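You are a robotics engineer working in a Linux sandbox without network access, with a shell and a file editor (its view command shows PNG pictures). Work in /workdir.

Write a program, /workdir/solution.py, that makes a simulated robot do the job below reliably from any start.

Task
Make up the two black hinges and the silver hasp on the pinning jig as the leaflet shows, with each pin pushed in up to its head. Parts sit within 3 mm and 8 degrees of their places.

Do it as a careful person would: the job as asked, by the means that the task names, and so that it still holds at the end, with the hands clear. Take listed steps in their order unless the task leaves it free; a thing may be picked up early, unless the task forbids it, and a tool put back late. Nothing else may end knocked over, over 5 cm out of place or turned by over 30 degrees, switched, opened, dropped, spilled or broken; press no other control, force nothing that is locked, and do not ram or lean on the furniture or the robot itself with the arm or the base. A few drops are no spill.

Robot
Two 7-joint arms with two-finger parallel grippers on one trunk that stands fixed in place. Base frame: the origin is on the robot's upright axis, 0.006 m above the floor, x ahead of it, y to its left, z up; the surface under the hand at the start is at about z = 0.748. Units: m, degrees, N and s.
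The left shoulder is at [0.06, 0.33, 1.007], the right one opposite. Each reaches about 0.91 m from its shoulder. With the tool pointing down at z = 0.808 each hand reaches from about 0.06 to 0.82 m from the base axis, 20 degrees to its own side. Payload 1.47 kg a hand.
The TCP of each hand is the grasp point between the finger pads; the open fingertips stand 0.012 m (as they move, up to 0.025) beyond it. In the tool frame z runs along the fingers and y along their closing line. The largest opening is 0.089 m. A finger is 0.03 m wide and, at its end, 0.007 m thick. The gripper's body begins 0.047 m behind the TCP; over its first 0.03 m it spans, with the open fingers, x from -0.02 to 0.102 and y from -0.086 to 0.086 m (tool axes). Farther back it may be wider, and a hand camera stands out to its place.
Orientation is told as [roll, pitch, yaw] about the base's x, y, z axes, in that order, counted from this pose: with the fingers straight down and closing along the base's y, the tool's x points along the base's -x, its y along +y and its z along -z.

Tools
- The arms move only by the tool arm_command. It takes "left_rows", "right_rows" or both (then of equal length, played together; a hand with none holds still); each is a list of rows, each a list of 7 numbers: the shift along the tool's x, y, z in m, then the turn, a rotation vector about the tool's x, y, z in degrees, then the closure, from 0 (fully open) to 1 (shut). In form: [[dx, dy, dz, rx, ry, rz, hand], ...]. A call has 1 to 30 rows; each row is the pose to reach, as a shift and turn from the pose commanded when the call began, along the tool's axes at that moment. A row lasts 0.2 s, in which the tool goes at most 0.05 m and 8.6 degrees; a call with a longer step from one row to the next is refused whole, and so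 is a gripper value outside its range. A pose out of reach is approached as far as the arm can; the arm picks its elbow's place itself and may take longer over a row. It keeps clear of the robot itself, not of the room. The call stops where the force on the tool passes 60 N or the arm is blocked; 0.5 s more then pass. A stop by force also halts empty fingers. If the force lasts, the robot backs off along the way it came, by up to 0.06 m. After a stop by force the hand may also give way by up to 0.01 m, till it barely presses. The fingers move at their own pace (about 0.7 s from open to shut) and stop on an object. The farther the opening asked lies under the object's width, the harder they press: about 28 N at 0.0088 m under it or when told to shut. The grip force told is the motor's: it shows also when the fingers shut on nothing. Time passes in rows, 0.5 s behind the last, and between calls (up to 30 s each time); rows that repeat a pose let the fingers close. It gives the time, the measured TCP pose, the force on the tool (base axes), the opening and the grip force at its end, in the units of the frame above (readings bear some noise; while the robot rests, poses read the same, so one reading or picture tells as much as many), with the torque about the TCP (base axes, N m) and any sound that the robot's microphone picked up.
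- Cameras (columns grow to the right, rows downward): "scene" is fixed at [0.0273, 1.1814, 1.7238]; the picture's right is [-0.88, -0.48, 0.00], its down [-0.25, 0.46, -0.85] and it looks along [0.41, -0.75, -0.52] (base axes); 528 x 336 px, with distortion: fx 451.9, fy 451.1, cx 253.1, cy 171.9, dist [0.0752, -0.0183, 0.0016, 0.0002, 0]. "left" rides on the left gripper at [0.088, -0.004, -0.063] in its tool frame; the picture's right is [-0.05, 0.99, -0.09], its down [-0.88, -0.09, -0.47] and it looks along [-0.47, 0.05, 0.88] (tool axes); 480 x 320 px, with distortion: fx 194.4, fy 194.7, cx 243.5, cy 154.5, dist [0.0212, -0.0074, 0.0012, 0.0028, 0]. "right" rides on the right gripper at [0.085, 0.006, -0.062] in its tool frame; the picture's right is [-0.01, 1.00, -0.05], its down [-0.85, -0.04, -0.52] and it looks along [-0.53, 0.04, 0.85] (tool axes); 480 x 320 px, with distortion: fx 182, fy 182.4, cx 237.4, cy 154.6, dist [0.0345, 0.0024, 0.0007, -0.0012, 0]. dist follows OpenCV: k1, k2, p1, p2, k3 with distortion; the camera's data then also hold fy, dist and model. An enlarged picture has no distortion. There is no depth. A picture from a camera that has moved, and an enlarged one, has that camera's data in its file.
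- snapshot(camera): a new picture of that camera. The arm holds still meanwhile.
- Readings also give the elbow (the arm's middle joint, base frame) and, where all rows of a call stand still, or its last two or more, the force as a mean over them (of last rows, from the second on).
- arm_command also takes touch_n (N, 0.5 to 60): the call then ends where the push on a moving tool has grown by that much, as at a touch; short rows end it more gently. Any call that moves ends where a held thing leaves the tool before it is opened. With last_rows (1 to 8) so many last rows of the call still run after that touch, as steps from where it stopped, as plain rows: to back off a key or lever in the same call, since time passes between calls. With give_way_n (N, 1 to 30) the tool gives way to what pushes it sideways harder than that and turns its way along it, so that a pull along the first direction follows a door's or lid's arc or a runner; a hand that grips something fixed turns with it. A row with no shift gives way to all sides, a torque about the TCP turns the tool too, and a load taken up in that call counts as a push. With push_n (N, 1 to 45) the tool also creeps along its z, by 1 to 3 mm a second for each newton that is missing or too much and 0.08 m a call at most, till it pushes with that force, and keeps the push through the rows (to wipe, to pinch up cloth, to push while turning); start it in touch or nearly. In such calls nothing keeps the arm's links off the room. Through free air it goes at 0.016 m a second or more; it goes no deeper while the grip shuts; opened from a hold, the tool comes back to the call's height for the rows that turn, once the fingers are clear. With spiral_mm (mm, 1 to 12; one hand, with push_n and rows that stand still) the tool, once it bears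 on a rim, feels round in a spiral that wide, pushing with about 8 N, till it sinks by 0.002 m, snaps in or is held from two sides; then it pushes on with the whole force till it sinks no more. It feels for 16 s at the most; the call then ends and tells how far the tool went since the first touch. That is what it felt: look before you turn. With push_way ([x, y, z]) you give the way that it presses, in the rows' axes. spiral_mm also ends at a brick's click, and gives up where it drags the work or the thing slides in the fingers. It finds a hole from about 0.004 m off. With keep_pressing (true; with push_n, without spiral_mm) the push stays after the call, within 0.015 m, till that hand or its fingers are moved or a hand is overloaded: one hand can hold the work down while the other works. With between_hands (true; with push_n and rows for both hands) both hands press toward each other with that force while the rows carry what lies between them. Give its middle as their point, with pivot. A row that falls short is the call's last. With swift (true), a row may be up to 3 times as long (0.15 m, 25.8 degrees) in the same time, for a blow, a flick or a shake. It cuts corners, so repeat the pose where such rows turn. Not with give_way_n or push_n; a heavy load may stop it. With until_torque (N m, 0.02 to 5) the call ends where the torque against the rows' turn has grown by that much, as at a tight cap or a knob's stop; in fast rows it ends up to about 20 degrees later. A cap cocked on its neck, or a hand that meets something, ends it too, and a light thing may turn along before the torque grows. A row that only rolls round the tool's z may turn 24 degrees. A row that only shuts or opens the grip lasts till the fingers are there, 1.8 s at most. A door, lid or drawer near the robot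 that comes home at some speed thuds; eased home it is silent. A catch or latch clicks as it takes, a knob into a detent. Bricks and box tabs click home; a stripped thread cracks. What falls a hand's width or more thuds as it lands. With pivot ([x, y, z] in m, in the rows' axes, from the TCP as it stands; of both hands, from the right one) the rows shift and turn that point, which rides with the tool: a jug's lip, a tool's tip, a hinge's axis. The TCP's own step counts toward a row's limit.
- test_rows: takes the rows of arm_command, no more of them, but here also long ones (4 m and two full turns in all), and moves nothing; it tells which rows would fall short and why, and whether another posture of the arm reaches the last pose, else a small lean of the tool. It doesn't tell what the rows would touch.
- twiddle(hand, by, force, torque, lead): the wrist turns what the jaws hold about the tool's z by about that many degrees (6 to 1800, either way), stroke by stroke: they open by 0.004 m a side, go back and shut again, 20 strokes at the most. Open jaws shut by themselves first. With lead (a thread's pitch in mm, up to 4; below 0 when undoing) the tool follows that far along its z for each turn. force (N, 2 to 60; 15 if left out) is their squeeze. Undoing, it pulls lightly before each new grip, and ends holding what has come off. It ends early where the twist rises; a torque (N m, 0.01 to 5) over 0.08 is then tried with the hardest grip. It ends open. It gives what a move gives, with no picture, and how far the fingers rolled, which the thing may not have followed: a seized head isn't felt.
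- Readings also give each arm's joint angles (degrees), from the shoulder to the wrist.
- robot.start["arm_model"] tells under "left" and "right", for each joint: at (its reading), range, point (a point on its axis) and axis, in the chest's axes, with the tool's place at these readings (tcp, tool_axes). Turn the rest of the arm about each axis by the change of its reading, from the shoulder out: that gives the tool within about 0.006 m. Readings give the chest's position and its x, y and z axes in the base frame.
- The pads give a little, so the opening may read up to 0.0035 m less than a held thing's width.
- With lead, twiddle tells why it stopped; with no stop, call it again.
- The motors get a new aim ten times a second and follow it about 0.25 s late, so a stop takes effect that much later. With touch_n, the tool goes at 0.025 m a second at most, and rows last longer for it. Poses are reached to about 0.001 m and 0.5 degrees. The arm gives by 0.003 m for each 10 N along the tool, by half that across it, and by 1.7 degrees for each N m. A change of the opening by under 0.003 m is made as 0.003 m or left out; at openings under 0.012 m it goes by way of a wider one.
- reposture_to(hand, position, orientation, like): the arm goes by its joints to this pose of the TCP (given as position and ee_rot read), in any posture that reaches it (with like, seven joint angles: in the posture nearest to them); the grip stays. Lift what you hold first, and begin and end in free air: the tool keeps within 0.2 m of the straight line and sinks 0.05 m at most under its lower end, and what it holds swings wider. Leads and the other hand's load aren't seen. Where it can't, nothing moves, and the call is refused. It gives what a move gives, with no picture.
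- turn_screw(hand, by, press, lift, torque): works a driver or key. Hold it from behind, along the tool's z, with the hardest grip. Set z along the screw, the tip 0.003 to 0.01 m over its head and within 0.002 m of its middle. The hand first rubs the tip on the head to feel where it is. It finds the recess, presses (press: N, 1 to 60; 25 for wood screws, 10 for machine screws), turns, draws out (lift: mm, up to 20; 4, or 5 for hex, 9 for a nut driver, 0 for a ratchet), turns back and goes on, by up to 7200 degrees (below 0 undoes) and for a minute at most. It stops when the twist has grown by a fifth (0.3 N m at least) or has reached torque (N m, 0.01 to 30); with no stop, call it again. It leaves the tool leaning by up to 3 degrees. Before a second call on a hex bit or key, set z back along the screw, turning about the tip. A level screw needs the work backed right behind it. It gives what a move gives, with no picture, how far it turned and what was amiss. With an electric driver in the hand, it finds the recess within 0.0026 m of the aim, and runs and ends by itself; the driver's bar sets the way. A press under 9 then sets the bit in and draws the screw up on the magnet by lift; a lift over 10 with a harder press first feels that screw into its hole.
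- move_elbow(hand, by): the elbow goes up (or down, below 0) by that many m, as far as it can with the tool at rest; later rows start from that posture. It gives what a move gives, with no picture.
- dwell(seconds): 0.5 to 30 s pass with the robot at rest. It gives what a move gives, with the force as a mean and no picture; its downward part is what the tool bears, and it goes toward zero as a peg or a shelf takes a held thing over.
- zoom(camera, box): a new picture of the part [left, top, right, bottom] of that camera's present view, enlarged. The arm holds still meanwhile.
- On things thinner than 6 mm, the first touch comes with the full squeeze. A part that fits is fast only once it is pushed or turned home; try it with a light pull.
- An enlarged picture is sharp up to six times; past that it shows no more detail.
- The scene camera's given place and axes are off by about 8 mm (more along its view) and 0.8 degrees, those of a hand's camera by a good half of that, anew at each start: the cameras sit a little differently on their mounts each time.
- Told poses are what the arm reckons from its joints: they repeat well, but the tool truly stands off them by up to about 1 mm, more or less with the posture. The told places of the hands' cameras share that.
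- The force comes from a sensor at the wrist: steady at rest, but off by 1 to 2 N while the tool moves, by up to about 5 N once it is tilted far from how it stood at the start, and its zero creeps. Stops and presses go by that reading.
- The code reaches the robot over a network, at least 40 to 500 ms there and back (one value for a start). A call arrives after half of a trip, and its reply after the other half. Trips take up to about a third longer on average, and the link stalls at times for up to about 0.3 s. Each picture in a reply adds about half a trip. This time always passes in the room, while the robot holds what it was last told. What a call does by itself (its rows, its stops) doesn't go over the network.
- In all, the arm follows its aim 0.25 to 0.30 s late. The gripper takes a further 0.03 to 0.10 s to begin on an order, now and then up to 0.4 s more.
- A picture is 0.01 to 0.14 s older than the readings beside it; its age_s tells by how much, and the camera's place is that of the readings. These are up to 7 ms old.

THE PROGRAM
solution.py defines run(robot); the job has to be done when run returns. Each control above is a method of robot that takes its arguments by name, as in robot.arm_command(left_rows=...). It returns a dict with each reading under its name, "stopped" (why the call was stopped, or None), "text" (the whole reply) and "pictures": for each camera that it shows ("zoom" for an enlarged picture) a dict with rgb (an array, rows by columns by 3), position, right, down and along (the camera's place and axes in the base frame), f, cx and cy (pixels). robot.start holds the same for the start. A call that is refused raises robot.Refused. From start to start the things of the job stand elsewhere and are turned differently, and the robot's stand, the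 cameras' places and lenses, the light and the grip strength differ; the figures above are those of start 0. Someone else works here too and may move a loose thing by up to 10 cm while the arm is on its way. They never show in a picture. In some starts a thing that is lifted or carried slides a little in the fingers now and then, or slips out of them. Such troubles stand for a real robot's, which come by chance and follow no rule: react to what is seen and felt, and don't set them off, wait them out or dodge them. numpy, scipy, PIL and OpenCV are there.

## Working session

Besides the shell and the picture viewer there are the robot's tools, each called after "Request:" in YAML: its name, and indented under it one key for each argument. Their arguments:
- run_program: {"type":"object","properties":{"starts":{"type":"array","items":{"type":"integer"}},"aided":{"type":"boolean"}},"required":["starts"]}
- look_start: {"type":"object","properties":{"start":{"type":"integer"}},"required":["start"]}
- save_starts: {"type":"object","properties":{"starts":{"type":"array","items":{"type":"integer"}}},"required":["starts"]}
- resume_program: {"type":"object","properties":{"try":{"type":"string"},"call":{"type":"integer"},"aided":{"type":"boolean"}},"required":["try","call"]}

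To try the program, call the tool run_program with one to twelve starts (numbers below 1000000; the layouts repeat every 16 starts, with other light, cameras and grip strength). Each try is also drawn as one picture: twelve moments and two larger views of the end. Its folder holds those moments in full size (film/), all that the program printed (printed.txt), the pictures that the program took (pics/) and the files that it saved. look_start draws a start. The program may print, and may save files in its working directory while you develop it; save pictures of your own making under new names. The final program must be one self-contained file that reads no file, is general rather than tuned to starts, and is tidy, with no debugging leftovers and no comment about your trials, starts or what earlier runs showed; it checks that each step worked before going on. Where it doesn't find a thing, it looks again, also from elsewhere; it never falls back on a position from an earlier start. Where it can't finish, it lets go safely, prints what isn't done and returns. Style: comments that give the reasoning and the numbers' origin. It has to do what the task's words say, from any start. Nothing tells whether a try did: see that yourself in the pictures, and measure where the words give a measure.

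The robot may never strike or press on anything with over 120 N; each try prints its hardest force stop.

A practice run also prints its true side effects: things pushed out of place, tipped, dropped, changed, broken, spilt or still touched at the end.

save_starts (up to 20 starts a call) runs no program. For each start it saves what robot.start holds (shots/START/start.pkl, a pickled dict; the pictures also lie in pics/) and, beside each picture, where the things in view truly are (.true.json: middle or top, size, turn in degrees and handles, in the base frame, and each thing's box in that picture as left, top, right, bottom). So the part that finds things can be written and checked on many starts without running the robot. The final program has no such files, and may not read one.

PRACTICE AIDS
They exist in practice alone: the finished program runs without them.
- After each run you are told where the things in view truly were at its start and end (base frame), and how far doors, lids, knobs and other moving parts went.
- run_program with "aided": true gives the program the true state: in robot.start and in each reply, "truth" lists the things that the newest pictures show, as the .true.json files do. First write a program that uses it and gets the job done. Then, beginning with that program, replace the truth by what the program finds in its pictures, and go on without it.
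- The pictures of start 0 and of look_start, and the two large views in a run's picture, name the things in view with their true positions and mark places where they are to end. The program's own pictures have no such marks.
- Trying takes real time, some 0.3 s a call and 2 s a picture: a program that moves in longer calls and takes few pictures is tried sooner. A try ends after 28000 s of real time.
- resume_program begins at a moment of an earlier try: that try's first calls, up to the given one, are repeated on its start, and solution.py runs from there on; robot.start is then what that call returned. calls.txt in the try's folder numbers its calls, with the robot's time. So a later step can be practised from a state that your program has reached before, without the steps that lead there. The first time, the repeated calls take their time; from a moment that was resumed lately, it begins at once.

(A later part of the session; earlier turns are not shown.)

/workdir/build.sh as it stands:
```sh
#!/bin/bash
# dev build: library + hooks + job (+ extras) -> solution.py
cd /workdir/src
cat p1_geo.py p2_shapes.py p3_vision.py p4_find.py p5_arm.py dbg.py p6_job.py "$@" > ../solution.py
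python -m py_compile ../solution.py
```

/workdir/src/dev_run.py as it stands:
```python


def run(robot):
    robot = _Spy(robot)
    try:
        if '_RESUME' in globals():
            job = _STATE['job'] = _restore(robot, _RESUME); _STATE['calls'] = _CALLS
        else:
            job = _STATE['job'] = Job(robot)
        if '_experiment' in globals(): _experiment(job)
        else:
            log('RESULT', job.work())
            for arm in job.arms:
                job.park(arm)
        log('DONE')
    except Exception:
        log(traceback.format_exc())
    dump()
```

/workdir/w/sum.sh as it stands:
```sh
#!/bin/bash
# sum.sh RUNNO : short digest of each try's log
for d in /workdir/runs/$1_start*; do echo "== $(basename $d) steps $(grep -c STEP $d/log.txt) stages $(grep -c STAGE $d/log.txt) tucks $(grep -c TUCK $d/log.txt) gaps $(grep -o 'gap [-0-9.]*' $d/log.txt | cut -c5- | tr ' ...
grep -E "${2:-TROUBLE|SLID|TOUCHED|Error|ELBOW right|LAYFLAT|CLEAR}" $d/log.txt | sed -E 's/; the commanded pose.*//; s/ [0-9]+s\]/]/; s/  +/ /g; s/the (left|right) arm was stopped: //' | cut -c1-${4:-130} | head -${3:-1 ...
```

View /workdir/runs/025_start28/film.png

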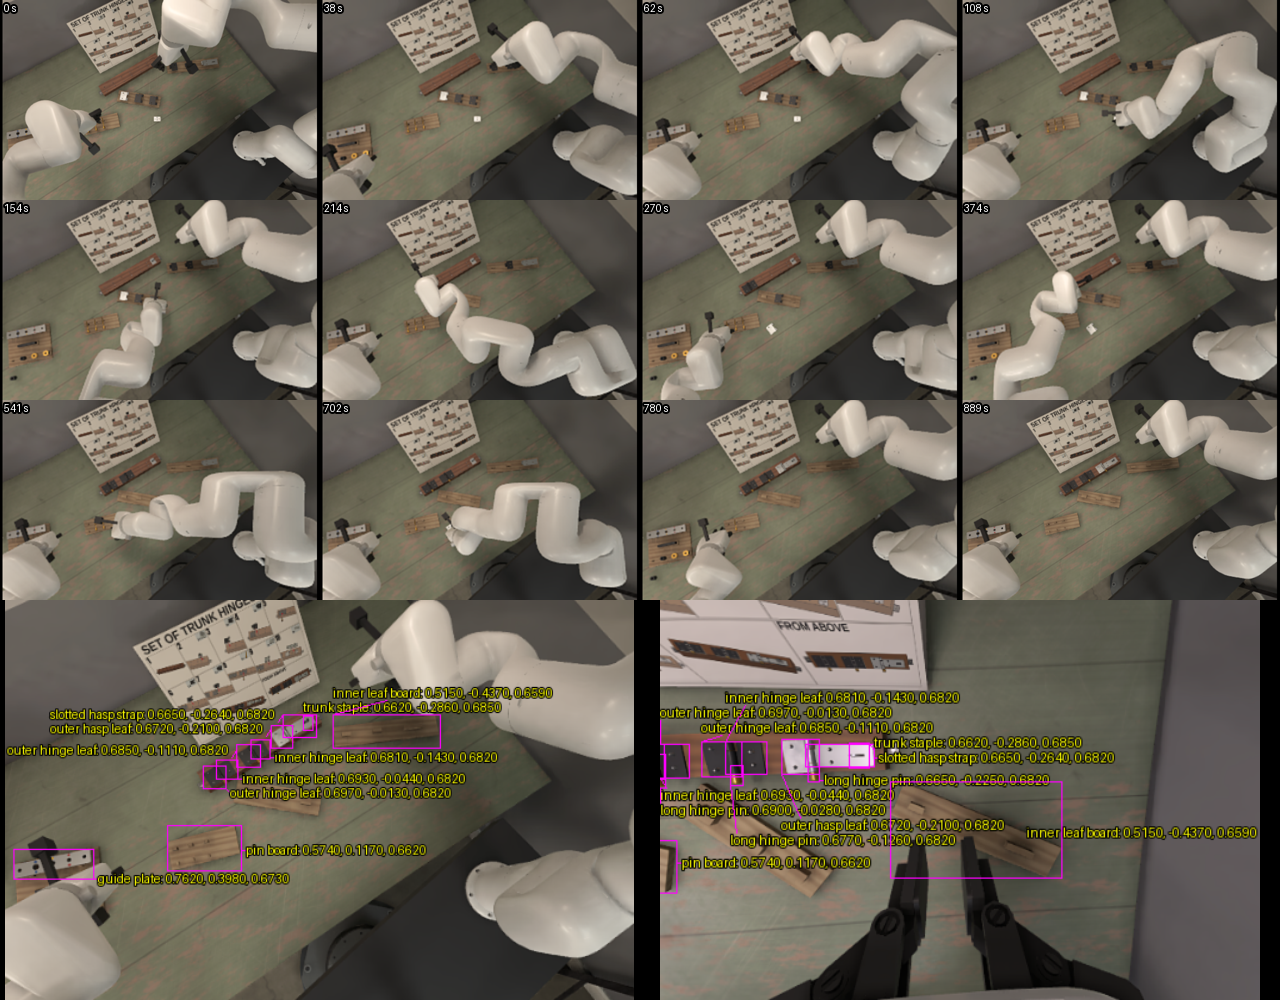

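```bash
cd /workdir && cat src/p4_find.py; grep -E "grip miss|gripped|held " runs/025_start28/log.txt | cut -c1-200
```

```text
# ---------------------------------------------------------------------------------------------
# Finding things: pictures are laid flat on a level plane and searched for colours and outlines.
# ---------------------------------------------------------------------------------------------

WORK_X, WORK_Y = (280.0, 960.0), (-760.0, 760.0)   # all of the table that the hands can get at
REST_HEIGHT = {OUTER: 23.0, INNER: 23.0, STRAP: 23.0, PIN: 26.0, STAPLE: 3.0}   # over the table


def level_grid(height, step, xs=WORK_X, ys=WORK_Y):
    """Points of a level plane: x grows with the column, y with the row."""
    x, y = np.meshgrid(np.arange(*xs, step), np.arange(*ys, step))
    return np.dstack([x, y, np.full(x.shape, height)])


def laid_flat(picture, values, grid):
    """The picture's values at the grid's points, and how well it shows each (0 for not at all)."""
    pixels = picture.project(grid).astype(np.float32)
    return (cv2.remap(values, pixels, None, cv2.INTER_LINEAR, borderMode=cv2.BORDER_REPLICATE),
            cv2.remap(np.maximum(picture.clearance - 4, 0), pixels, None, cv2.INTER_LINEAR))


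def tints(picture):
    """Brightness, redness and yellowness as logarithms, counted from the picture's commonest
    colour. That is the table's, so the camera's own cast and exposure drop out."""
    if "tints" not in picture.cache:
        r, g, b = cv2.split(np.log(cv2.GaussianBlur(picture.rgb, (0, 0), 0.7) + 8))
        values = np.dstack([(r + g + b) / 3, r - g, g - b])
        greener = values[..., 1] <= np.median(values[..., 1])
        picture.cache["tints"] = values - np.median(values[greener], axis=0)
    return picture.cache["tints"]


def mosaic(pictures, grid):
    """The tints at the grid's points, and which of the points any picture shows."""
    views = [laid_flat(picture, tints(picture), grid) for picture in pictures]
    total = sum(clear for _, clear in views)
    blend = sum(values * clear[..., None] for values, clear in views)
    return blend / np.maximum(total, 1e-6)[..., None], total > 0


def table_height(pictures):
    """The height at which the overlapping pictures agree best on the marks of the table's top."""
    top = min(picture.tool[2, 3] for picture in pictures)
    heights = np.arange(top - 480, top - 150, 3.0)
    marks = []
    for picture in pictures:
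        values = tints(picture)[..., :2]
        detail = cv2.GaussianBlur(values, (0, 0), 2.0) - cv2.GaussianBlur(values, (0, 0), 8.0)
        marks.append(np.tanh(detail / np.median(np.abs(detail), axis=(0, 1)) / 2))
    scores = []
    for height in heights:
        grid = level_grid(height, 6.0)
        views = [laid_flat(picture, values, grid) for picture, values in zip(pictures, marks)]
        stack = np.array([values * (clear > 0)[..., None] for values, clear in views])
        count = sum(clear > 0 for _, clear in views)
        agreement = (stack.sum(0) ** 2 - (stack ** 2).sum(0)).sum()
        scores.append(agreement / np.sqrt((count * (count - 1)).sum() + 1))
    return float(heights[np.argmax(scores)])


def bare_spots(pictures, table, radius):
    """Points of the table between the arms with nothing near them, barest first. Boards are
    brighter than the table and redder; its own blotches are too, but they are small."""
    step = 4.0
    grid = level_grid(table, step, (300.0, 700.0), (-300.0, 300.0))
    colours, shown = mosaic(pictures, grid)
    odd = np.where(shown, np.linalg.norm(cv2.GaussianBlur(colours, (0, 0), 2.5), axis=2), 9.0)
    disc = cv2.getStructuringElement(cv2.MORPH_ELLIPSE, (2 * int(radius / step) + 1,) * 2)
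    odd = cv2.dilate(odd, disc, borderValue=9.0)[::8, ::8].ravel()
    order = np.argsort(odd)
    return grid[::8, ::8].reshape(-1, 3)[order[odd[order] < odd.min() + 0.1]]


def find_jig(pictures, table):
    """The jig is the reddest long bar on the table; its pegs and pocket tell which way round."""
    step, length, found = 2.0, JIG_X[1] - JIG_X[0], []
    grid = level_grid(table + JIG_HEIGHT, step)
    redness = cv2.GaussianBlur(mosaic(pictures, grid)[0][..., 1], (0, 0), 1.0)
    disc = cv2.getStructuringElement(cv2.MORPH_ELLIPSE, (13, 13))   # drops the table's blotches
    redness = cv2.morphologyEx(redness, cv2.MORPH_OPEN, disc)
    for level in (0.55, 0.65, 0.75, 0.85):
        mask = np.uint8(redness > level * redness.max())
        for contour in cv2.findContours(mask, cv2.RETR_EXTERNAL, cv2.CHAIN_APPROX_SIMPLE)[0]:
            centre, sides, angle = cv2.minAreaRect(contour)
            size = step * max(sides) / length
            if not (0.75 < size < 1.3 and 4.5 * min(sides) < max(sides) < 8 * min(sides)):
                continue
            middle = grid[0, 0] + step * np.array([*centre, 0.0])
            for heading in angle + 90 * (sides[1] > sides[0]) + np.array([0, 180]):
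                jig = Body(JIG, shift(middle) @ turn(heading * Z) @ shift(-size * JIG.middle), size)
                for reach in (7.0, 3.0):
                    jig = fit(jig, pictures, grow=0.05, reach=reach)
                found.append(jig)
    best = max(found, key=lambda jig: jig.support, default=None)
    return best if best and best.support > 0.4 else None


def sightings(shape, size, picture, height, count, posture=np.eye(4)):
    """The places, at this height, where the picture looks most like the shape seen from above."""
    step = 1.2 if shape in (PIN, STAPLE) else 1.6
    centre = shape.middle * [1, 1, 0] + (shape is not PIN) * SHEET * Z
    plane = height + centre[2] * size
    frame = np.array([[0, 0], [1, 0], [0, 1], [1, 1]]) * picture.limit
    rays = np.c_[(frame - picture.centre) / picture.f, np.ones(4)] @ picture.camera[:3, :3].T
    reach = picture.eye + rays * (plane - picture.eye[2]) / np.minimum(rays[:, 2:], -0.6)
    grid = level_grid(plane, step, *zip(reach.min(0)[:2], reach.max(0)[:2]))
    finer = step / picture.pixel_size(grid.mean((0, 1)))
    contrast = cv2.GaussianBlur(picture.contrast(shape.colour), (0, 0), 0.4 * finer)
    channels, clear = laid_flat(picture, contrast, grid)
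    maps = edge_maps(np.atleast_3d(channels) / max(finer, 1.0) ** 0.5, 0.6) * (clear > 0)

    eye = apply(inverse(posture), [0.1, 0.1, 1e4])
    points, tangents = (np.vstack(part) for part in zip(
        *[piece.edges(eye, 1.0, False) for piece in shape.pieces]))
    low = np.flatnonzero((points[:, 2] < KNUCKLE + 2) | (eye[2] < 0))   # tops shift with the view
    low = low[np.linspace(0, len(low) - 1, 64).astype(int)]
    points = apply(posture, points[low] - centre) * size / step
    normals = np.cross(apply(posture, tangents[low]), Z)
    rim, (rows, columns) = int(np.abs(points).max() * 1.5) + 1, clear.shape
    maps = np.pad(maps, [(0, 0), (rim, rim), (rim, rim)])
    best, heading = np.zeros((2, rows, columns), np.float32)
    for yaw in np.arange(0.0, 360.0, 5.0):
        score = np.zeros_like(best)
        offsets = np.round(apply(turn(yaw * Z), points)).astype(int) + rim
        for (x, y, _), way in zip(offsets, direction_index(apply(turn(yaw * Z), normals))):
            score += maps[way, y:y + rows, x:x + columns]
        heading[score > best], best = yaw, np.maximum(best, score)

    found = []
    while len(found) < count and best.max() > 0.25 * len(points):
        row, column = np.unravel_index(best.argmax(), best.shape)
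        cv2.circle(best, (int(column), int(row)), int(15 / step), 0.0, -1)
        # The outlines are nearly the same end for end, so both ways round are fitted.
        tries = [Body(shape, shift(grid[row, column]) @ turn((heading[row, column] + half) * Z)
                      @ posture @ shift(-size * centre), size) for half in (0, 180)]
        tries = [fit(body, [picture], height=3.0, reach=max(3.0, 2.5 * finer)) for body in tries]
        found.append(judged(max(tries, key=lambda body: body.support), picture))
    return found


def judged(body, picture):
    """The sighting with less support where it is cut off or has the wrong colour, and an outer
    leaf named by its brightness."""
    def sample(values, points):
        columns, rows = np.clip(picture.project(points) + 0.5, 0, picture.limit).astype(int).T
        return values[rows, columns]

    shape = body.shape
    if shape is PIN:   # yellower than both sides, at the head and along the shank
        left, own, right = (sample(tints(picture), body.at([[x, y, 0] for y in (-9, -5, 15, 30)]))
                            @ [0, 0.3, 1] for x in (-11, 0, 11))
        excess = own - np.maximum(left, right)
        coloured = excess[:2].mean() > 0.1 and excess[2:].mean() > 0.0 and own.mean() > 0.12
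    else:
        spots = body.at([[shape.middle[0] + x, y, SHEET] for x in (-6, 6) for y in (-7, 7)])
        r, g, b = np.median(sample(picture.rgb, spots), axis=0) + 8
        # Seen from straight above, flat faces mirror the light: black ones are then as bright as
        # the table and silver ones 2.5 times that. From 30 degrees aside both are half as bright.
        slant = norm(swing(picture.eye - body.middle, Z)) + 2 * min(body.tilt, 180 - body.tilt)
        brightness = np.median(sample(tints(picture), spots)[:, 0])
        silver = brightness > np.interp(slant, [5, 30], [0.4, -0.15])
        if shape in (OUTER, HASP):
            shape = HASP if silver else OUTER
        # Steel is grey but for the camera's cast; wood has about twice as much red as blue.
        coloured = r / b < 1.45 and g / b < 1.3 and silver == (shape.colour == "silver")
    shown = np.mean(sample(picture.clearance, body.corners) > 2)
    return Body(shape, body.pose, body.size,
                body.support * (0.5 + 0.5 * shown) * (1.0 if coloured else 0.7))


def distinct(bodies, least):
    """The best of each group of sightings that lie on one another, best first."""
    kept = []
    for body in sorted(bodies, key=lambda body: -body.support):
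        if body.support > least and not any(body.overlaps(other) for other in kept):
            kept.append(body)
    return kept


def find_parts(pictures, size, table):
    """The parts that lie level on their rests."""
    return distinct([body for picture in pictures for shape, height in REST_HEIGHT.items()
                     for body in sightings(shape, size, picture, table + height * size, 4)], 0.55)


def fallen_postures(shape):
    """How a part may lie after a fall: leaning on something, or on another face."""
    if shape is PIN:
        return [turn(angle * X) for angle in (-30, -15, 15, 30)]
    if shape is STAPLE:   # on its side, it rests on an edge of its plate and on its loop
        return [turn(rotvec) for rotvec in (20 * X, 20 * Y, 126 * X, 107 * Y)]
    leaning = [turn(angle * unit(np.array([x, y, 0.0]))) for angle in (17, 34)
               for x, y in itertools.product((-1, 0, 1), repeat=2) if x or y]
    # Upside down, a leaf rests on its knuckle and its far edge.
    far = max(shape.hull[:, 0], key=abs)
    over = turn((180 - np.degrees((2 * KNUCKLE - SHEET) / far)) * Y)
    return leaning + [turn(25 * axis) @ over for axis in (0 * X, X, -X, Y, -Y)]


def find_loose(pictures, shape, size, table, postures):
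    """Parts of this shape at any height, from two pictures: what is sighted in one is slid along
    the line of sight until it matches the other too."""
    found = []
    heights = (0.0, 12.0, 24.0, 34.0) if len(postures) == 1 else (8.0, 28.0)
    for (first, second), posture, height in itertools.product(
            (pictures, pictures[::-1]), postures, heights):
        for body in sightings(shape, size, first, table + height * size, 3, posture):
            if body.support > 0.4:
                sight = np.outer(spread(30.0, 1.5), unit(body.middle - first.eye))
                body = best_of(body, second, combined([np.eye(4)], sight), 1.5)
                level = fit(body, pictures)
                free = fit(fit(body, pictures, tilt=10.0), pictures, tilt=10.0, reach=3.0)
                found.append(judged(unrolled(free if free.support > level.support + 0.06
                                             else level), first))
    return distinct([body for body in found if body.corners[:, 2].min() > table - 8], 0.65)
[67 112s]    grip miss [ 0.39  0.66 -0.73] [0.1 0.4 0.3]
[68 114s]    gripped 15.6 15.520287186581006 [0.2 0.4 0.3] 27.8
[73 121s]   held staple [ 662.7 -284.   700. ] yaw -97.0 tilt 0.3 sup 0.86 | err [-0.3  1.  -0. ] yaw 83.0 tilt 0 slid [-0.15  0.06 -0.04] [0.   0.   0.07] 15.6
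[76 124s]   held staple [ 662.6 -284.6  692.2] yaw -97.0 tilt 0.3 sup 0.88 | err [-0.4  1.4  0.2] yaw 83.0 tilt 0 slid [-0.    0.01 -0.02] [ 0.    0.   -0.06] 15.6
[96 153s]    grip miss [-0.05 -0.37  0.13] [ 0.3 -0.1  0.3]
[97 154s]    gripped 10.0 9.829515218167971 [ 0.3 -0.1 -0.1] 27.7
[102 161s]   held outer hinge leaf [695.  -14.  700.1] yaw -97.0 tilt 5.0 sup 0.95 | err [ 0.  -0.  -0.9] yaw -97.0 tilt 5 slid [-0.03 -0.37  0.8 ] [4.95 0.22 0.38] 10.0
[104 162s]   held outer hinge leaf [695.9 -13.  691.5] yaw -97.0 tilt 0.0 sup 0.83 | err [-0.1  0.  -0.5] yaw -97.0 tilt 0 slid [0.02 0.04 0.06] [-0.    0.    0.01] 10.0
[128 200s]    grip miss [0.08 0.19 1.14] [-0.2  0.5  2.5]
[129 201s]    gripped 10.0 9.829515218167971 [0.4 0.  2.8] 28.0
[134 209s]   held inner hinge leaf [692.6 -44.3 701.1] yaw -96.5 tilt 0.5 sup 0.83 | err [-0.4 -0.3  0.1] yaw -97.0 tilt 0 slid [0.12 0.19 0.05] [-0.    0.    0.41] 10.0
[136 210s]   held inner hinge leaf [691.5 -43.9 692. ] yaw -97.0 tilt 0.1 sup 0.73 | err [-0.5  0.1 -0. ] yaw -97.0 tilt 1 slid [ 0.07 -0.52 -0.06] [ 0.    0.   -0.03] 10.0
[157 243s]    grip miss [0.29 0.45 0.18] [ 0.1 -0.4 -0.3]
[158 244s]    gripped 10.0 9.829515218167971 [ 0.4 -0.4  0. ] 27.9
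[178 276s]    grip miss [-0.55  0.18  0.01] [ 0.7 -0.3 -0.2]
[179 277s]    gripped 10.4 10.001962853574426 [ 0.4 -0.3 -0.1] 27.9
[188 288s]   held pin [635.6 -22.4 689.9] yaw -97.0 tilt 0.6 sup 0.96 | err [-0.4 -0.4 -0.1] yaw -97.0 tilt 90 slid [-0.49 -0.02 -0.02] [ 0.49 -0.    0.03] 10.4
[192 291s]   held pin [639.7 -21.4 681.4] yaw -96.9 tilt 0.3 sup 0.99 | err [-0.3 -0.4  0.4] yaw -97.0 tilt 90 slid [ 0.05 -0.03 -0.48] [-0.08 -0.    0.07] 10.4
[285 422s]    grip miss [ 0.22 -0.28 -0.03] [ 0.  -0.2  0.1]
[286 423s]    gripped 10.0 9.829515218167971 [ 0.  -0.2 -0.1] 27.5
[291 429s]   held outer hinge leaf [ 683.  -111.3  699. ] yaw -101.0 tilt 18.7 sup 0.98 | err [-0.   0.7 -0. ] yaw -101.0 tilt 19 slid [ 0.32 -0.57 -0.27] [ 15.82 -10.13  -2.19] 9.2
[311 459s]    grip miss [0.44 0.1  0.95] [-0.1 -0.2  2.2]
[312 460s]    gripped 10.0 9.829515218167971 [0.4 0.1 3.1] 27.7
[317 468s]   held outer hinge leaf [ 683.5 -110.6  700.6] yaw -98.9 tilt 0.4 sup 0.92 | err [-0.5  0.4 -0.4] yaw -99.0 tilt 0 slid [-0.61  0.39  0.04] [-0.   -0.01 -1.9 ] 10.0
[321 471s]   held outer hinge leaf [ 684.  -110.7  691.3] yaw -96.8 tilt 0.1 sup 0.95 | err [-0.   0.3 -0.7] yaw -97.0 tilt 0 slid [-0.05 -0.06 -0.01] [ 0.    0.   -0.06] 10.0
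[341 500s]    grip miss [-0.06  0.14  0.81] [0.  0.6 2. ]
[342 502s]    gripped 10.0 9.829515218167971 [-0.1  0.   2.8] 28.0
[347 509s]   held inner hinge leaf [ 680.3 -143.7  700.1] yaw -97.4 tilt 0.6 sup 0.89 | err [-0.7  0.3  0.1] yaw -97.0 tilt 1 slid [0.34 0.07 0.04] [ 0.    0.   -0.18] 10.0
[349 510s]   held inner hinge leaf [ 680.4 -142.2  691.9] yaw -96.4 tilt 0.1 sup 0.75 | err [-0.6 -0.2 -0.1] yaw -97.0 tilt 2 slid [-0.06  0.02  0.01] [0.   0.   0.47] 10.0
[379 561s]    grip miss [ 0.    0.14 -0.17] [ 0.  -0.4 -0.1]
[380 562s]    gripped 10.4 10.001962853574426 [ 0.1 -0.5 -0.2] 28.0
[387 571s]   held pin [ 624.4 -118.9  690.4] yaw -97.3 tilt 0.8 sup 0.91 | err [0.4 0.1 0.4] yaw -97.0 tilt 90 slid [-0.43  0.2   0.21] [ 0.63 -0.   -0.36] 10.4
[390 573s]   held pin [ 627.8 -119.4  681.7] yaw -97.4 tilt 0.1 sup 0.97 | err [-0.2  0.6  0.7] yaw -97.0 tilt 90 slid [-0.04 -0.1   0.06] [-0.16 -0.   -0.12] 10.4
[417 603s]    TEXT stopped in row 2 (left hand): the held thing left the tool; the commanded pose is now the measured one
[418 604s]    TEXT stopped in row 1 (left hand): the held thing left the tool; the commanded pose is now the measured one
[489 701s]    grip miss [-0.18 -0.22  0.11] [-0.5  1.2  2. ]
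[490 702s]    gripped 10.0 9.829515218167971 [0.7 0.6 2.5] 28.1
[495 710s]   held outer hasp leaf [ 672.6 -210.6  700.2] yaw -98.5 tilt 0.2 sup 0.95 | err [-0.4  0.4  0.2] yaw -99.0 tilt 0 slid [1.19 0.81 0.03] [ 0.   -0.   -1.59] 10.0
[497 711s]   held outer hasp leaf [ 671.4 -209.3  692. ] yaw -97.0 tilt 0.3 sup 0.93 | err [0.4 0.7 0. ] yaw -97.0 tilt 0 slid [ 0.   -0.03 -0.  ] [ 0.   -0.    0.03] 10.0
[516 740s]    grip miss [-0.15 -0.42  0.82] [-0.3  0.3  2.7]
[517 741s]    gripped 10.0 9.829515218167971 [ 0.  -0.1  3.3] 27.6
[522 748s]   held hasp strap [ 665.6 -263.7  713.9] yaw -97.2 tilt 0.4 sup 0.97 | err [-0.4  0.3 -0.1] yaw -97.0 tilt 0 slid [0.17 0.18 0.1 ] [ 0.   -0.   -0.37] 10.0
[526 752s]   held hasp strap [ 665.2 -263.2  704.9] yaw -96.7 tilt 0.1 sup 0.97 | err [ 0.2  0.8 -0.1] yaw -97.0 tilt 0 slid [-0.04 -0.01  0.03] [ 0.   -0.    0.03] 10.0
[550 787s]    grip miss [ 0.31  0.18 -0.13] [ 0.  -0.3 -0.3]
[551 789s]    gripped 10.4 10.001962853574426 [ 0.  -0.3 -0.4] 28.9
[560 800s]   held pin [ 611.2 -217.9  689. ] yaw -97.7 tilt 0.4 sup 0.96 | err [0.2 0.1 0. ] yaw -98.0 tilt 90 slid [-0.14 -0.05 -0.55] [ 0.79 -0.   -0.79] 10.4
[564 803s]   held pin [ 616.1 -217.6  682.1] yaw -97.4 tilt 0.2 sup 0.93 | err [0.1 0.4 0.1] yaw -97.0 tilt 90 slid [-0.03  0.16  0.36] [-0.07  0.   -0.17] 10.4
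```

```bash
cd /workdir && ./build.sh dev_run.py
```

```text
(no output)
```

Request:
run_program:
  starts: [32,33,34,35,36,37]
  aided: true

```text
start 32: the program ran to its end; ended at 883 s after 673 calls; force stops 0; side effects: none; picture: runs/026_start32/film.png
truly, at the start (base frame, m): outer hinge leaf middle [0.67, 0.193, 0.776], turned -136.0 degrees; inner hinge leaf middle [0.617, -0.156, 0.775], turned -155.0 degrees; long hinge pin middle [0.655, 0.038, 0.773], turned -97.0 degrees; outer hinge leaf middle [0.608, 0.134, 0.776], turned -136.0 degrees; inner hinge leaf middle [0.606, -0.257, 0.775], turned -95.0 degrees; long hinge pin middle [0.65, 0.002, 0.773], turned -97.0 degrees; outer hasp leaf middle [0.731, 0.253, 0.776], turned -136.0 degrees; slotted hasp strap middle [0.596, -0.377, 0.775], turned -95.0 degrees; long hinge pin middle [0.646, -0.035, 0.773], turned -97.0 degrees; trunk staple middle [0.71, -0.199, 0.762], turned -113.0 degrees; inner leaf board middle [0.604, -0.283, 0.758], turned -95.0 degrees; outer leaf board middle [0.671, 0.195, 0.759], turned -136.0 degrees; pin board middle [0.648, -0.025, 0.761], turned -97.0 degrees
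truly, at the end (base frame, m): outer hinge leaf middle [0.791, -0.019, 0.789], turned -95.0 degrees; inner hinge leaf middle [0.801, 0.067, 0.789], turned -99.0 degrees; long hinge pin middle [0.782, -0.038, 0.789], turned -95.0 degrees; outer hinge leaf middle [0.806, 0.107, 0.789], turned -95.0 degrees; inner hinge leaf middle [0.786, -0.059, 0.789], turned -97.0 degrees; long hinge pin middle [0.767, -0.163, 0.789], turned -95.0 degrees; outer hasp leaf middle [0.776, -0.144, 0.789], turned -95.0 degrees; slotted hasp strap middle [0.768, -0.212, 0.789], turned -98.0 degrees; long hinge pin middle [0.797, 0.087, 0.789], turned -96.0 degrees; trunk staple middle [0.764, -0.24, 0.793], turned -97.0 degrees; inner leaf board middle [0.604, -0.283, 0.758], turned -95.0 degrees; outer leaf board middle [0.671, 0.195, 0.759], turned -136.0 degrees; pin board middle [0.648, -0.026, 0.761], turned -97.0 degrees; large thumb nut middle [0.706, 0.593, 0.765], turned -116.0 degrees

start 33: the program ran to its end; ended at 797 s after 622 calls; force stops 0; side effects: none; picture: runs/026_start33/film.png
truly, at the start (base frame, m): outer hinge leaf middle [0.568, 0.228, 0.854], turned -111.0 degrees; inner hinge leaf middle [0.509, -0.164, 0.854], turned -74.0 degrees; long hinge pin middle [0.647, 0.086, 0.85], turned -110.0 degrees; outer hinge leaf middle [0.546, 0.139, 0.854], turned 159.0 degrees; inner hinge leaf middle [0.534, -0.252, 0.854], turned -74.0 degrees; long hinge pin middle [0.632, 0.046, 0.85], turned -110.0 degrees; outer hasp leaf middle [0.599, 0.312, 0.854], turned -111.0 degrees; slotted hasp strap middle [0.567, -0.369, 0.854], turned -74.0 degrees; long hinge pin middle [0.618, 0.005, 0.85], turned -110.0 degrees; trunk staple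 middle [0.666, -0.265, 0.837], turned -16.0 degrees; outer leaf board middle [0.568, 0.23, 0.836], turned -111.0 degrees; inner leaf board middle [0.541, -0.277, 0.835], turned -74.0 degrees; pin board middle [0.623, 0.015, 0.837], turned -110.0 degrees
truly, at the end (base frame, m): outer hinge leaf middle [0.766, 0.144, 0.864], turned -93.0 degrees; inner hinge leaf middle [0.762, 0.105, 0.864], turned -97.0 degrees; long hinge pin middle [0.737, -0.122, 0.864], turned -94.0 degrees; outer hinge leaf middle [0.755, 0.02, 0.864], turned -93.0 degrees; inner hinge leaf middle [0.752, -0.019, 0.864], turned -97.0 degrees; long hinge pin middle [0.747, 0.001, 0.864], turned -94.0 degrees; outer hasp leaf middle [0.745, -0.103, 0.864], turned -93.0 degrees; slotted hasp strap middle [0.739, -0.17, 0.864], turned -96.0 degrees; long hinge pin middle [0.758, 0.125, 0.864], turned -94.0 degrees; trunk staple middle [0.736, -0.198, 0.868], turned -95.0 degrees; outer leaf board middle [0.568, 0.23, 0.836], turned -111.0 degrees; inner leaf board middle [0.541, -0.277, 0.835], turned -74.0 degrees; pin board middle [0.623, 0.015, 0.837], turned -110.0 degrees; guide plate middle [0.719, 0.602, 0.851], turned 32.0 degrees; leaflet middle [0.927, -0.138, 0.976], turned -99.0 degrees; back stop middle [0.682, 0.661, 0.851], turned -148.0 degrees

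start 34: the program ran to its end; ended at 830 s after 614 calls; force stops 0; side effects: none; picture: runs/026_start34/film.png
truly, at the start (base frame, m): outer hinge leaf middle [0.562, -0.491, 0.856], turned -111.0 degrees; inner hinge leaf middle [0.667, 0.15, 0.855], turned -88.0 degrees; long hinge pin middle [0.623, -0.149, 0.853], turned -89.0 degrees; outer hinge leaf middle [0.529, -0.578, 0.856], turned -111.0 degrees; inner hinge leaf middle [0.67, 0.066, 0.855], turned -88.0 degrees; long hinge pin middle [0.624, -0.192, 0.853], turned -89.0 degrees; outer hasp leaf middle [0.595, -0.405, 0.856], turned -111.0 degrees; slotted hasp strap middle [0.673, -0.046, 0.855], turned -88.0 degrees; long hinge pin middle [0.625, -0.234, 0.853], turned -89.0 degrees; trunk staple middle [0.673, -0.563, 0.84], turned -71.0 degrees; inner leaf board middle [0.67, 0.042, 0.838], turned -88.0 degrees; outer leaf board middle [0.563, -0.489, 0.839], turned -111.0 degrees; pin board middle [0.626, -0.223, 0.84], turned -89.0 degrees
truly, at the end (base frame, m): outer hinge leaf middle [0.784, -0.068, 0.866], turned -95.0 degrees; inner hinge leaf middle [0.765, -0.222, 0.866], turned -99.0 degrees; long hinge pin middle [0.747, -0.321, 0.866], turned -94.0 degrees; outer hinge leaf middle [0.77, -0.185, 0.866], turned -95.0 degrees; inner hinge leaf middle [0.779, -0.105, 0.866], turned -99.0 degrees; long hinge pin middle [0.775, -0.086, 0.866], turned -95.0 degrees; outer hasp leaf middle [0.756, -0.303, 0.866], turned -95.0 degrees; slotted hasp strap middle [0.747, -0.367, 0.866], turned -98.0 degrees; long hinge pin middle [0.761, -0.203, 0.866], turned -95.0 degrees; trunk staple middle [0.744, -0.393, 0.869], turned -97.0 degrees; large thumb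 nut middle [0.612, 0.384, 0.845], turned -115.0 degrees; outer leaf board middle [0.563, -0.489, 0.839], turned -111.0 degrees; large thumb nut middle [0.636, 0.435, 0.845], turned -115.0 degrees; back stop middle [0.705, 0.431, 0.854], turned -115.0 degrees; pin board middle [0.626, -0.223, 0.84], turned -89.0 degrees; plate board middle [0.705, 0.431, 0.838], turned -115.0 degrees

start 35: the program ran to its end; ended at 1362 s after 813 calls; force stops 0; side effects: none; picture: runs/026_start35/film.png
truly, at the start (base frame, m): outer hinge leaf middle [0.751, 0.209, 0.702], turned -102.0 degrees; inner hinge leaf middle [0.65, -0.156, 0.704], turned 103.0 degrees; long hinge pin middle [0.55, -0.343, 0.701], turned 100.0 degrees; outer hinge leaf middle [0.734, 0.128, 0.702], turned -102.0 degrees; inner hinge leaf middle [0.634, -0.087, 0.704], turned 103.0 degrees; long hinge pin middle [0.544, -0.309, 0.701], turned 100.0 degrees; outer hasp leaf middle [0.768, 0.291, 0.702], turned -102.0 degrees; slotted hasp strap middle [0.613, 0.006, 0.704], turned 103.0 degrees; long hinge pin middle [0.538, -0.274, 0.701], turned 100.0 degrees; trunk staple middle [0.525, 0.047, 0.69], turned -61.0 degrees; pin board middle [0.538, -0.283, 0.69], turned 100.0 degrees; inner leaf board middle [0.63, -0.066, 0.688], turned 103.0 degrees
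truly, at the end (base frame, m): outer hinge leaf middle [0.789, -0.057, 0.713], turned -94.0 degrees; inner hinge leaf middle [0.796, 0.017, 0.713], turned -98.0 degrees; long hinge pin middle [0.782, -0.074, 0.713], turned -93.0 degrees; outer hinge leaf middle [0.799, 0.051, 0.713], turned -94.0 degrees; inner hinge leaf middle [0.786, -0.091, 0.713], turned -98.0 degrees; long hinge pin middle [0.771, -0.182, 0.713], turned -94.0 degrees; outer hasp leaf middle [0.779, -0.165, 0.713], turned -94.0 degrees; slotted hasp strap middle [0.773, -0.224, 0.713], turned -96.0 degrees; long hinge pin middle [0.792, 0.034, 0.713], turned -94.0 degrees; trunk staple middle [0.771, -0.248, 0.716], turned -96.0 degrees; pin board middle [0.538, -0.282, 0.69], turned 100.0 degrees; outer leaf board middle [0.752, 0.211, 0.687], turned -102.0 degrees; large thumb nut middle [0.703, 0.456, 0.693], turned -115.0 degrees; large thumb nut middle [0.725, 0.501, 0.693], turned -115.0 degrees; back stop middle [0.786, 0.496, 0.701], turned -115.0 degrees; plate board middle [0.786, 0.496, 0.688], turned -115.0 degrees

start 36: the program ran to its end; ended at 1054 s after 627 calls; force stops 0; side effects: none; picture: runs/026_start36/film.png
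truly, at the start (base frame, m): outer hinge leaf middle [0.558, 0.119, 0.757], turned -89.0 degrees; inner hinge leaf middle [0.6, -0.251, 0.759], turned -107.0 degrees; long hinge pin middle [0.598, -0.049, 0.756], turned -114.0 degrees; outer hinge leaf middle [0.56, 0.043, 0.757], turned -89.0 degrees; inner hinge leaf middle [0.577, -0.326, 0.759], turned -107.0 degrees; long hinge pin middle [0.584, -0.081, 0.756], turned -114.0 degrees; outer hasp leaf middle [0.557, 0.194, 0.757], turned -89.0 degrees; slotted hasp strap middle [0.548, -0.425, 0.759], turned -107.0 degrees; long hinge pin middle [0.57, -0.113, 0.756], turned -114.0 degrees; trunk staple middle [0.688, 0.008, 0.744], turned 36.0 degrees; outer leaf board middle [0.558, 0.12, 0.742], turned -89.0 degrees; inner leaf board middle [0.571, -0.347, 0.743], turned -107.0 degrees; pin board middle [0.575, -0.105, 0.745], turned -114.0 degrees; large thumb nut middle [0.671, 0.405, 0.749], turned -46.0 degrees; large thumb nut middle [0.706, 0.37, 0.749], turned -46.0 degrees; spacer sleeve middle [0.637, 0.44, 0.751], turned -46.0 degrees
truly, at the end (base frame, m): outer hinge leaf middle [0.75, 0.016, 0.766], turned -86.0 degrees; inner hinge leaf middle [0.755, -0.115, 0.766], turned -90.0 degrees; long hinge pin middle [0.753, -0.199, 0.765], turned -86.0 degrees; outer hinge leaf middle [0.754, -0.083, 0.766], turned -86.0 degrees; inner hinge leaf middle [0.751, -0.015, 0.766], turned -90.0 degrees; long hinge pin middle [0.745, 0.0, 0.766], turned -86.0 degrees; outer hasp leaf middle [0.757, -0.183, 0.766], turned -86.0 degrees; slotted hasp strap middle [0.759, -0.237, 0.766], turned -89.0 degrees; long hinge pin middle [0.749, -0.1, 0.766], turned -86.0 degrees; trunk staple middle [0.759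, -0.259, 0.769], turned 92.0 degrees; inner leaf board middle [0.571, -0.347, 0.743], turned -107.0 degrees; spacer sleeve middle [0.637, 0.44, 0.751], turned -46.0 degrees; large thumb nut middle [0.671, 0.405, 0.749], turned -46.0 degrees; large thumb nut middle [0.706, 0.37, 0.749], turned -46.0 degrees; back stop middle [0.696, 0.462, 0.757], turned -46.0 degrees; plate board middle [0.696, 0.462, 0.743], turned -46.0 degrees

start 37: the program ran to its end; ended at 915 s after 610 calls; force stops 0; side effects: none; picture: runs/026_start37/film.png
truly, at the start (base frame, m): outer hinge leaf middle [0.595, 0.101, 0.765], turned -117.0 degrees; inner hinge leaf middle [0.664, -0.347, 0.762], turned -77.0 degrees; long hinge pin middle [0.649, -0.075, 0.761], turned -78.0 degrees; outer hinge leaf middle [0.555, 0.02, 0.765], turned -117.0 degrees; inner hinge leaf middle [0.683, -0.431, 0.762], turned -77.0 degrees; long hinge pin middle [0.658, -0.115, 0.761], turned -78.0 degrees; outer hasp leaf middle [0.629, 0.17, 0.765], turned 86.0 degrees; slotted hasp strap middle [0.709, -0.544, 0.762], turned -77.0 degrees; long hinge pin middle [0.667, -0.156, 0.761], turned -78.0 degrees; trunk staple middle [0.718, 0.104, 0.747], turned 143.0 degrees; outer leaf board middle [0.596, 0.102, 0.746], turned -117.0 degrees; pin board middle [0.666, -0.145, 0.748], turned -78.0 degrees
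truly, at the end (base frame, m): outer hinge leaf middle [0.772, 0.043, 0.773], turned -89.0 degrees; inner hinge leaf middle [0.772, 0.005, 0.773], turned -92.0 degrees; long hinge pin middle [0.765, -0.097, 0.773], turned -89.0 degrees; outer hinge leaf middle [0.771, -0.078, 0.773], turned -89.0 degrees; inner hinge leaf middle [0.771, -0.116, 0.773], turned -92.0 degrees; long hinge pin middle [0.766, 0.024, 0.773], turned -89.0 degrees; outer hasp leaf middle [0.77, -0.198, 0.773], turned -89.0 degrees; slotted hasp strap middle [0.769, -0.263, 0.773], turned -92.0 degrees; long hinge pin middle [0.764, -0.217, 0.773], turned -90.0 degrees; trunk staple middle [0.769, -0.29, 0.777], turned 90.0 degrees; large thumb nut middle [0.642, 0.48, 0.752], turned -56.0 degrees; inner leaf board middle [0.689, -0.456, 0.745], turned -77.0 degrees; large thumb nut middle [0.61, 0.528, 0.752], turned -56.0 degrees; pin board middle [0.666, -0.145, 0.748], turned -78.0 degrees; outer leaf board middle [0.596, 0.102, 0.746], turned -117.0 degrees; spacer sleeve middle [0.579, 0.574, 0.755], turned -56.0 degrees
```

```bash
cd /workdir; w/sum.sh 026
```

```text
== 026_start32 steps 14 stages 3 tucks 2 gaps 40.97 -1.55 40.71 -0.97 40.70 -0.94  [671 879s] RESULT None
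[137] SLID? inner hinge leaf [797.7 65.6 808.6] yaw -97.6 tilt 21.1 sup 0.44 | err [ 0.7 -3.4 -0.4] yaw -101.0 tilt 21 inner hinge
[140] SLID inner hinge leaf [ 0.6 -0.82 -8.37] tilt 0 dyaw 2 h 57 open 9.1
[142] SLID? inner hinge leaf [803. 66.6 805.4] yaw -95.3 tilt 5.8 sup 0.38 | err [ 3. -0.4 16.4] yaw -95.0 tilt 0 inner hinge leaf
[143] SLID inner hinge leaf [-1.19 1.93 -3.96] tilt 0 dyaw -1 h 48 open 0.0
[143] TROUBLE stopped in row 2 (left hand): the held thing left the tool
[300] SLID inner hinge leaf [ -0.61 -0.17 -55.73] tilt 0 dyaw 1 h 83 open 0.0
[300] TROUBLE stopped in row 3 (right hand): the held thing left the tool
[452] TOUCHED
[452] TROUBLE something is in the fingers' way at the outer hasp leaf
[468] TOUCHED
[468] TROUBLE something is in the fingers' way at the outer hasp leaf
[610] SLID pin [-0.29 -0.21 -3.2 ] tilt 97 dyaw -1 h 40 open 22.7
== 026_start33 steps 11 stages 0 tucks 0 gaps 39.62 -1.69 39.80 -1.34 39.69 -1.14  [620 793s] RESULT None
[279] SLID outer hinge leaf [ 12.92 -24.15 -66.69] tilt 1 dyaw -1 h 78 open 0.0
[279] TROUBLE stopped in row 7 (left hand): the held thing left the tool
[481] SLID outer hasp leaf [-0.25 0.53 -2.81] tilt 1 dyaw -0 h 84 open 12.2
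[567] SLID pin [-0.02 0.03 -3. ] tilt 97 dyaw 10 h 42 open 22.8
== 026_start34 steps 11 stages 1 tucks 0 gaps 37.66 -0.95 38.24 -1.52 38.04 -1.40  [612 825s] RESULT None
[325] SLID inner hinge leaf [-31.88 -33.93 -72.85] tilt 0 dyaw 1 h 79 open 0.0
[325] TROUBLE stopped in row 11 (right hand): the held thing left the tool
[361] SLID inner hinge leaf [-0.03 -0.01 -4.2 ] tilt 0 dyaw -0 h 43 open 21.5
[564] SLID pin [-0.01 0.03 -4. ] tilt 98 dyaw -1 h 39 open 22.1
== 026_start35 steps 14 stages 8 tucks 6 gaps 34.26 -1.10 34.74 -1.29 34.07 -1.08  [811 1357s] RESULT None
[74] SLID staple [ 0.84 -0.86 -2.19] tilt 2 dyaw 0 h 77 open 16.9
[103] TROUBLE stopped in row 4 (left hand): the held thing left the tool
[149] SLID inner hinge leaf [ 0.46 -1.1 -48.3 ] tilt 0 dyaw 0 h 74 open 0.0
[149] TROUBLE stopped in row 3 (right hand): the held thing left the tool
[182] ELBOW right 15 [-22.8, 36.1, 58.9, 107.2, -12.0, 70.3, -124.0]
[188] TROUBLE the inner hinge leaf isn't where it was
[440] ELBOW right 31 [-24.6, 20.6, 20.6, 140.5, -4.3, -3.9, -12.3]
[458] SLID pin [-14.83 9.44 -62.81] tilt 103 dyaw -10 h 75 open 0.0
[458] TROUBLE stopped in row 4 (right hand): the held thing left the tool
[459] SLID pin [-1.07 2.84 -7.9 ] tilt 86 dyaw 31 h 75 open 20.9
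[590] SLID outer hasp leaf [ 0.73 1.14 -1.89] tilt 0 dyaw 0 h 6 open 20.9
[758] SLID pin [-0.01 -0.13 -4.05] tilt 98 dyaw 3 h 36 open 21.2
== 026_start36 steps 11 stages 0 tucks 1 gaps 31.60 -1.14 31.56 -1.18 42.58 43.10 32.44 -1.03  [625 1046s] RESULT None
[150] SLID inner hinge leaf [-0.03 -0.01 -3.2 ] tilt 0 dyaw -0 h 35 open 19.6
[516] SLID pin [ 2.21 -0.6 -27.89] tilt 86 dyaw -3 h 32 open 0.0
[522] TROUBLE the pin doesn't sit in its place
[571] SLID pin [-0.01 -0. -3. ] tilt 98 dyaw -1 h 32 open 20.5
== 026_start37 steps 10 stages 1 tucks 0 gaps 39.50 -1.14 38.45 -1.20 39.64 -1.52  [608 909s] RESULT None
[143] SLID? inner hinge leaf [769.9 4.9 784.2] yaw -90.0 tilt 0.5 sup 0.80 | err [-1.1 -0.1 0.2] yaw -90.0 tilt 0 inner hinge leaf
```

```bash
cd /workdir && f(){ awk -v a=$2 -v b=$3 '{n=substr($1,2)+0; if(n>=a&&n<=b)print}' runs/026_start$1/log.txt | grep -v "  jig\| push " | sed -E 's/  +/ /g; s/np.float64//; s/array//' | cut -c1-170; }; f 32 127 150; echo; f 32 290 301; echo; f 33 270 280; echo; f 34 316 326
```

```text
[131 188s] grip miss [ 0.89 -0.29 0.66] [0.1 0. 2.7]
[132 189s] gripped 11.5 12.452669481138333 [0. 1.6 1.7] 28.5
[136 196s] at left [800.4 86.9 833.1] [ 29.8 54.4 -15.7 71.1 8.8 26.7 10.4] [ 299. 208.9 1136. ]
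[137 196s] SLID? inner hinge leaf [797.7 65.6 808.6] yaw -97.6 tilt 21.1 sup 0.44 | err [ 0.7 -3.4 -0.4] yaw -101.0 tilt 21 inner hinge leaf [796. 66.2 814.3] yaw -102.4 
[137 196s] held inner hinge leaf [796. 66.2 814.3] yaw -102.4 tilt 5.8 sup 0.72 | err [-1. -2.8 5.3] yaw -101.0 tilt 21 slid [-0.29 -2.93 6.67] [ 4.05 3.38 -5.98] 11.5
[140 200s] SLID inner hinge leaf [ 0.6 -0.82 -8.37] tilt 0 dyaw 2 h 57 open 9.1
[142 201s] SLID? inner hinge leaf [803. 66.6 805.4] yaw -95.3 tilt 5.8 sup 0.38 | err [ 3. -0.4 16.4] yaw -95.0 tilt 0 inner hinge leaf [800.7 65.8 790.8] yaw -96.2 tilt 
[142 201s] held inner hinge leaf [800.7 65.8 790.8] yaw -96.2 tilt 2.8 sup 0.75 | err [ 0.7 -1.2 1.8] yaw -95.0 tilt 0 slid [ 0.52 -0.8 -11.48] [-1.17 2.57 0.89] 9.1
[143 204s] TEXT stopped in row 2 (left hand): the held thing left the tool; the commanded pose is now the measured one
[143 204s] SLID inner hinge leaf [-1.19 1.93 -3.96] tilt 0 dyaw -1 h 48 open 0.0
[143 204s] TROUBLE the left arm was stopped: stopped in row 2 (left hand): the held thing left the tool; the commanded pose is now the measured one
[143 204s] STEP 2 inner hinge leaf None
[150 216s] at right [732.3 48.7 824.8] [ 22.5 52.5 9.3 74.7 -14.2 23.9 8.3] [ 301.1 -221. 1144. ]

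[290 387s] look inner hinge leaf [ 605.4 -257.4 774.6] yaw -94.8 tilt 0.0 sup 0.97 | err [-0.6 -0.4 -0.4] yaw -95.0 tilt 0
[292 389s] look inner hinge leaf [ 605.5 -257.8 774.5] yaw -94.8 tilt 0.0 sup 0.95 | err [-0.5 -0.8 -0.5] yaw -95.0 tilt 0
[297 396s] grip miss [-0.63 -0.09 0.43] [-0.4 -0.4 2.4]
[298 397s] gripped 12.5 12.452669481138333 [-0.5 -0.5 3.3] 27.2
[300 399s] TEXT stopped in row 3 (right hand): the held thing left the tool; the commanded pose is now the measured one
[300 399s] SLID inner hinge leaf [ -0.61 -0.17 -55.73] tilt 0 dyaw 1 h 83 open 0.0
[300 399s] TROUBLE the right arm was stopped: stopped in row 3 (right hand): the held thing left the tool; the commanded pose is now the measured one
[300 399s] STEP 5 inner hinge leaf None

[270 361s] look outer hinge leaf [546.4 139.5 853.6] yaw 159.0 tilt 0.0 sup 0.89 | err [ 0.4 0.5 -0.4] yaw 159.0 tilt 0
[275 367s] grip miss [ 0.65 -0.45 0.38] [-0.6 -0.9 1.8]
[276 368s] gripped 12.200000000000001 12.20124278056401 [ 0.4 -0.9 2.2] 22.8
[279 373s] TEXT stopped in row 7 (left hand): the held thing left the tool; the commanded pose is now the measured one
[279 373s] SLID outer hinge leaf [ 12.92 -24.15 -66.69] tilt 1 dyaw -1 h 78 open 0.0
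[279 373s] TROUBLE the left arm was stopped: stopped in row 7 (left hand): the held thing left the tool; the commanded pose is now the measured one
[279 373s] STEP 4 outer hinge leaf None

[317 446s] look inner hinge leaf [555.5 -11.7 833.6] yaw -90.1 tilt 0.2 sup 1.00 | err [-0.5 0.3 0.6] yaw -90.0 tilt 0
[321 451s] grip miss [ 0.07 -0. 0.45] [ 0. -0.1 1.6]
[322 453s] gripped 11.6 11.686019002178343 [-0.1 -0.7 2.8] 27.6
[325 458s] TEXT stopped in row 11 (right hand): the held thing left the tool; the commanded pose is now the measured one
[325 458s] SLID inner hinge leaf [-31.88 -33.93 -72.85] tilt 0 dyaw 1 h 79 open 0.0
[325 458s] TROUBLE the right arm was stopped: stopped in row 11 (right hand): the held thing left the tool; the commanded pose is now the measured one
[325 458s] STEP 5 inner hinge leaf None
```

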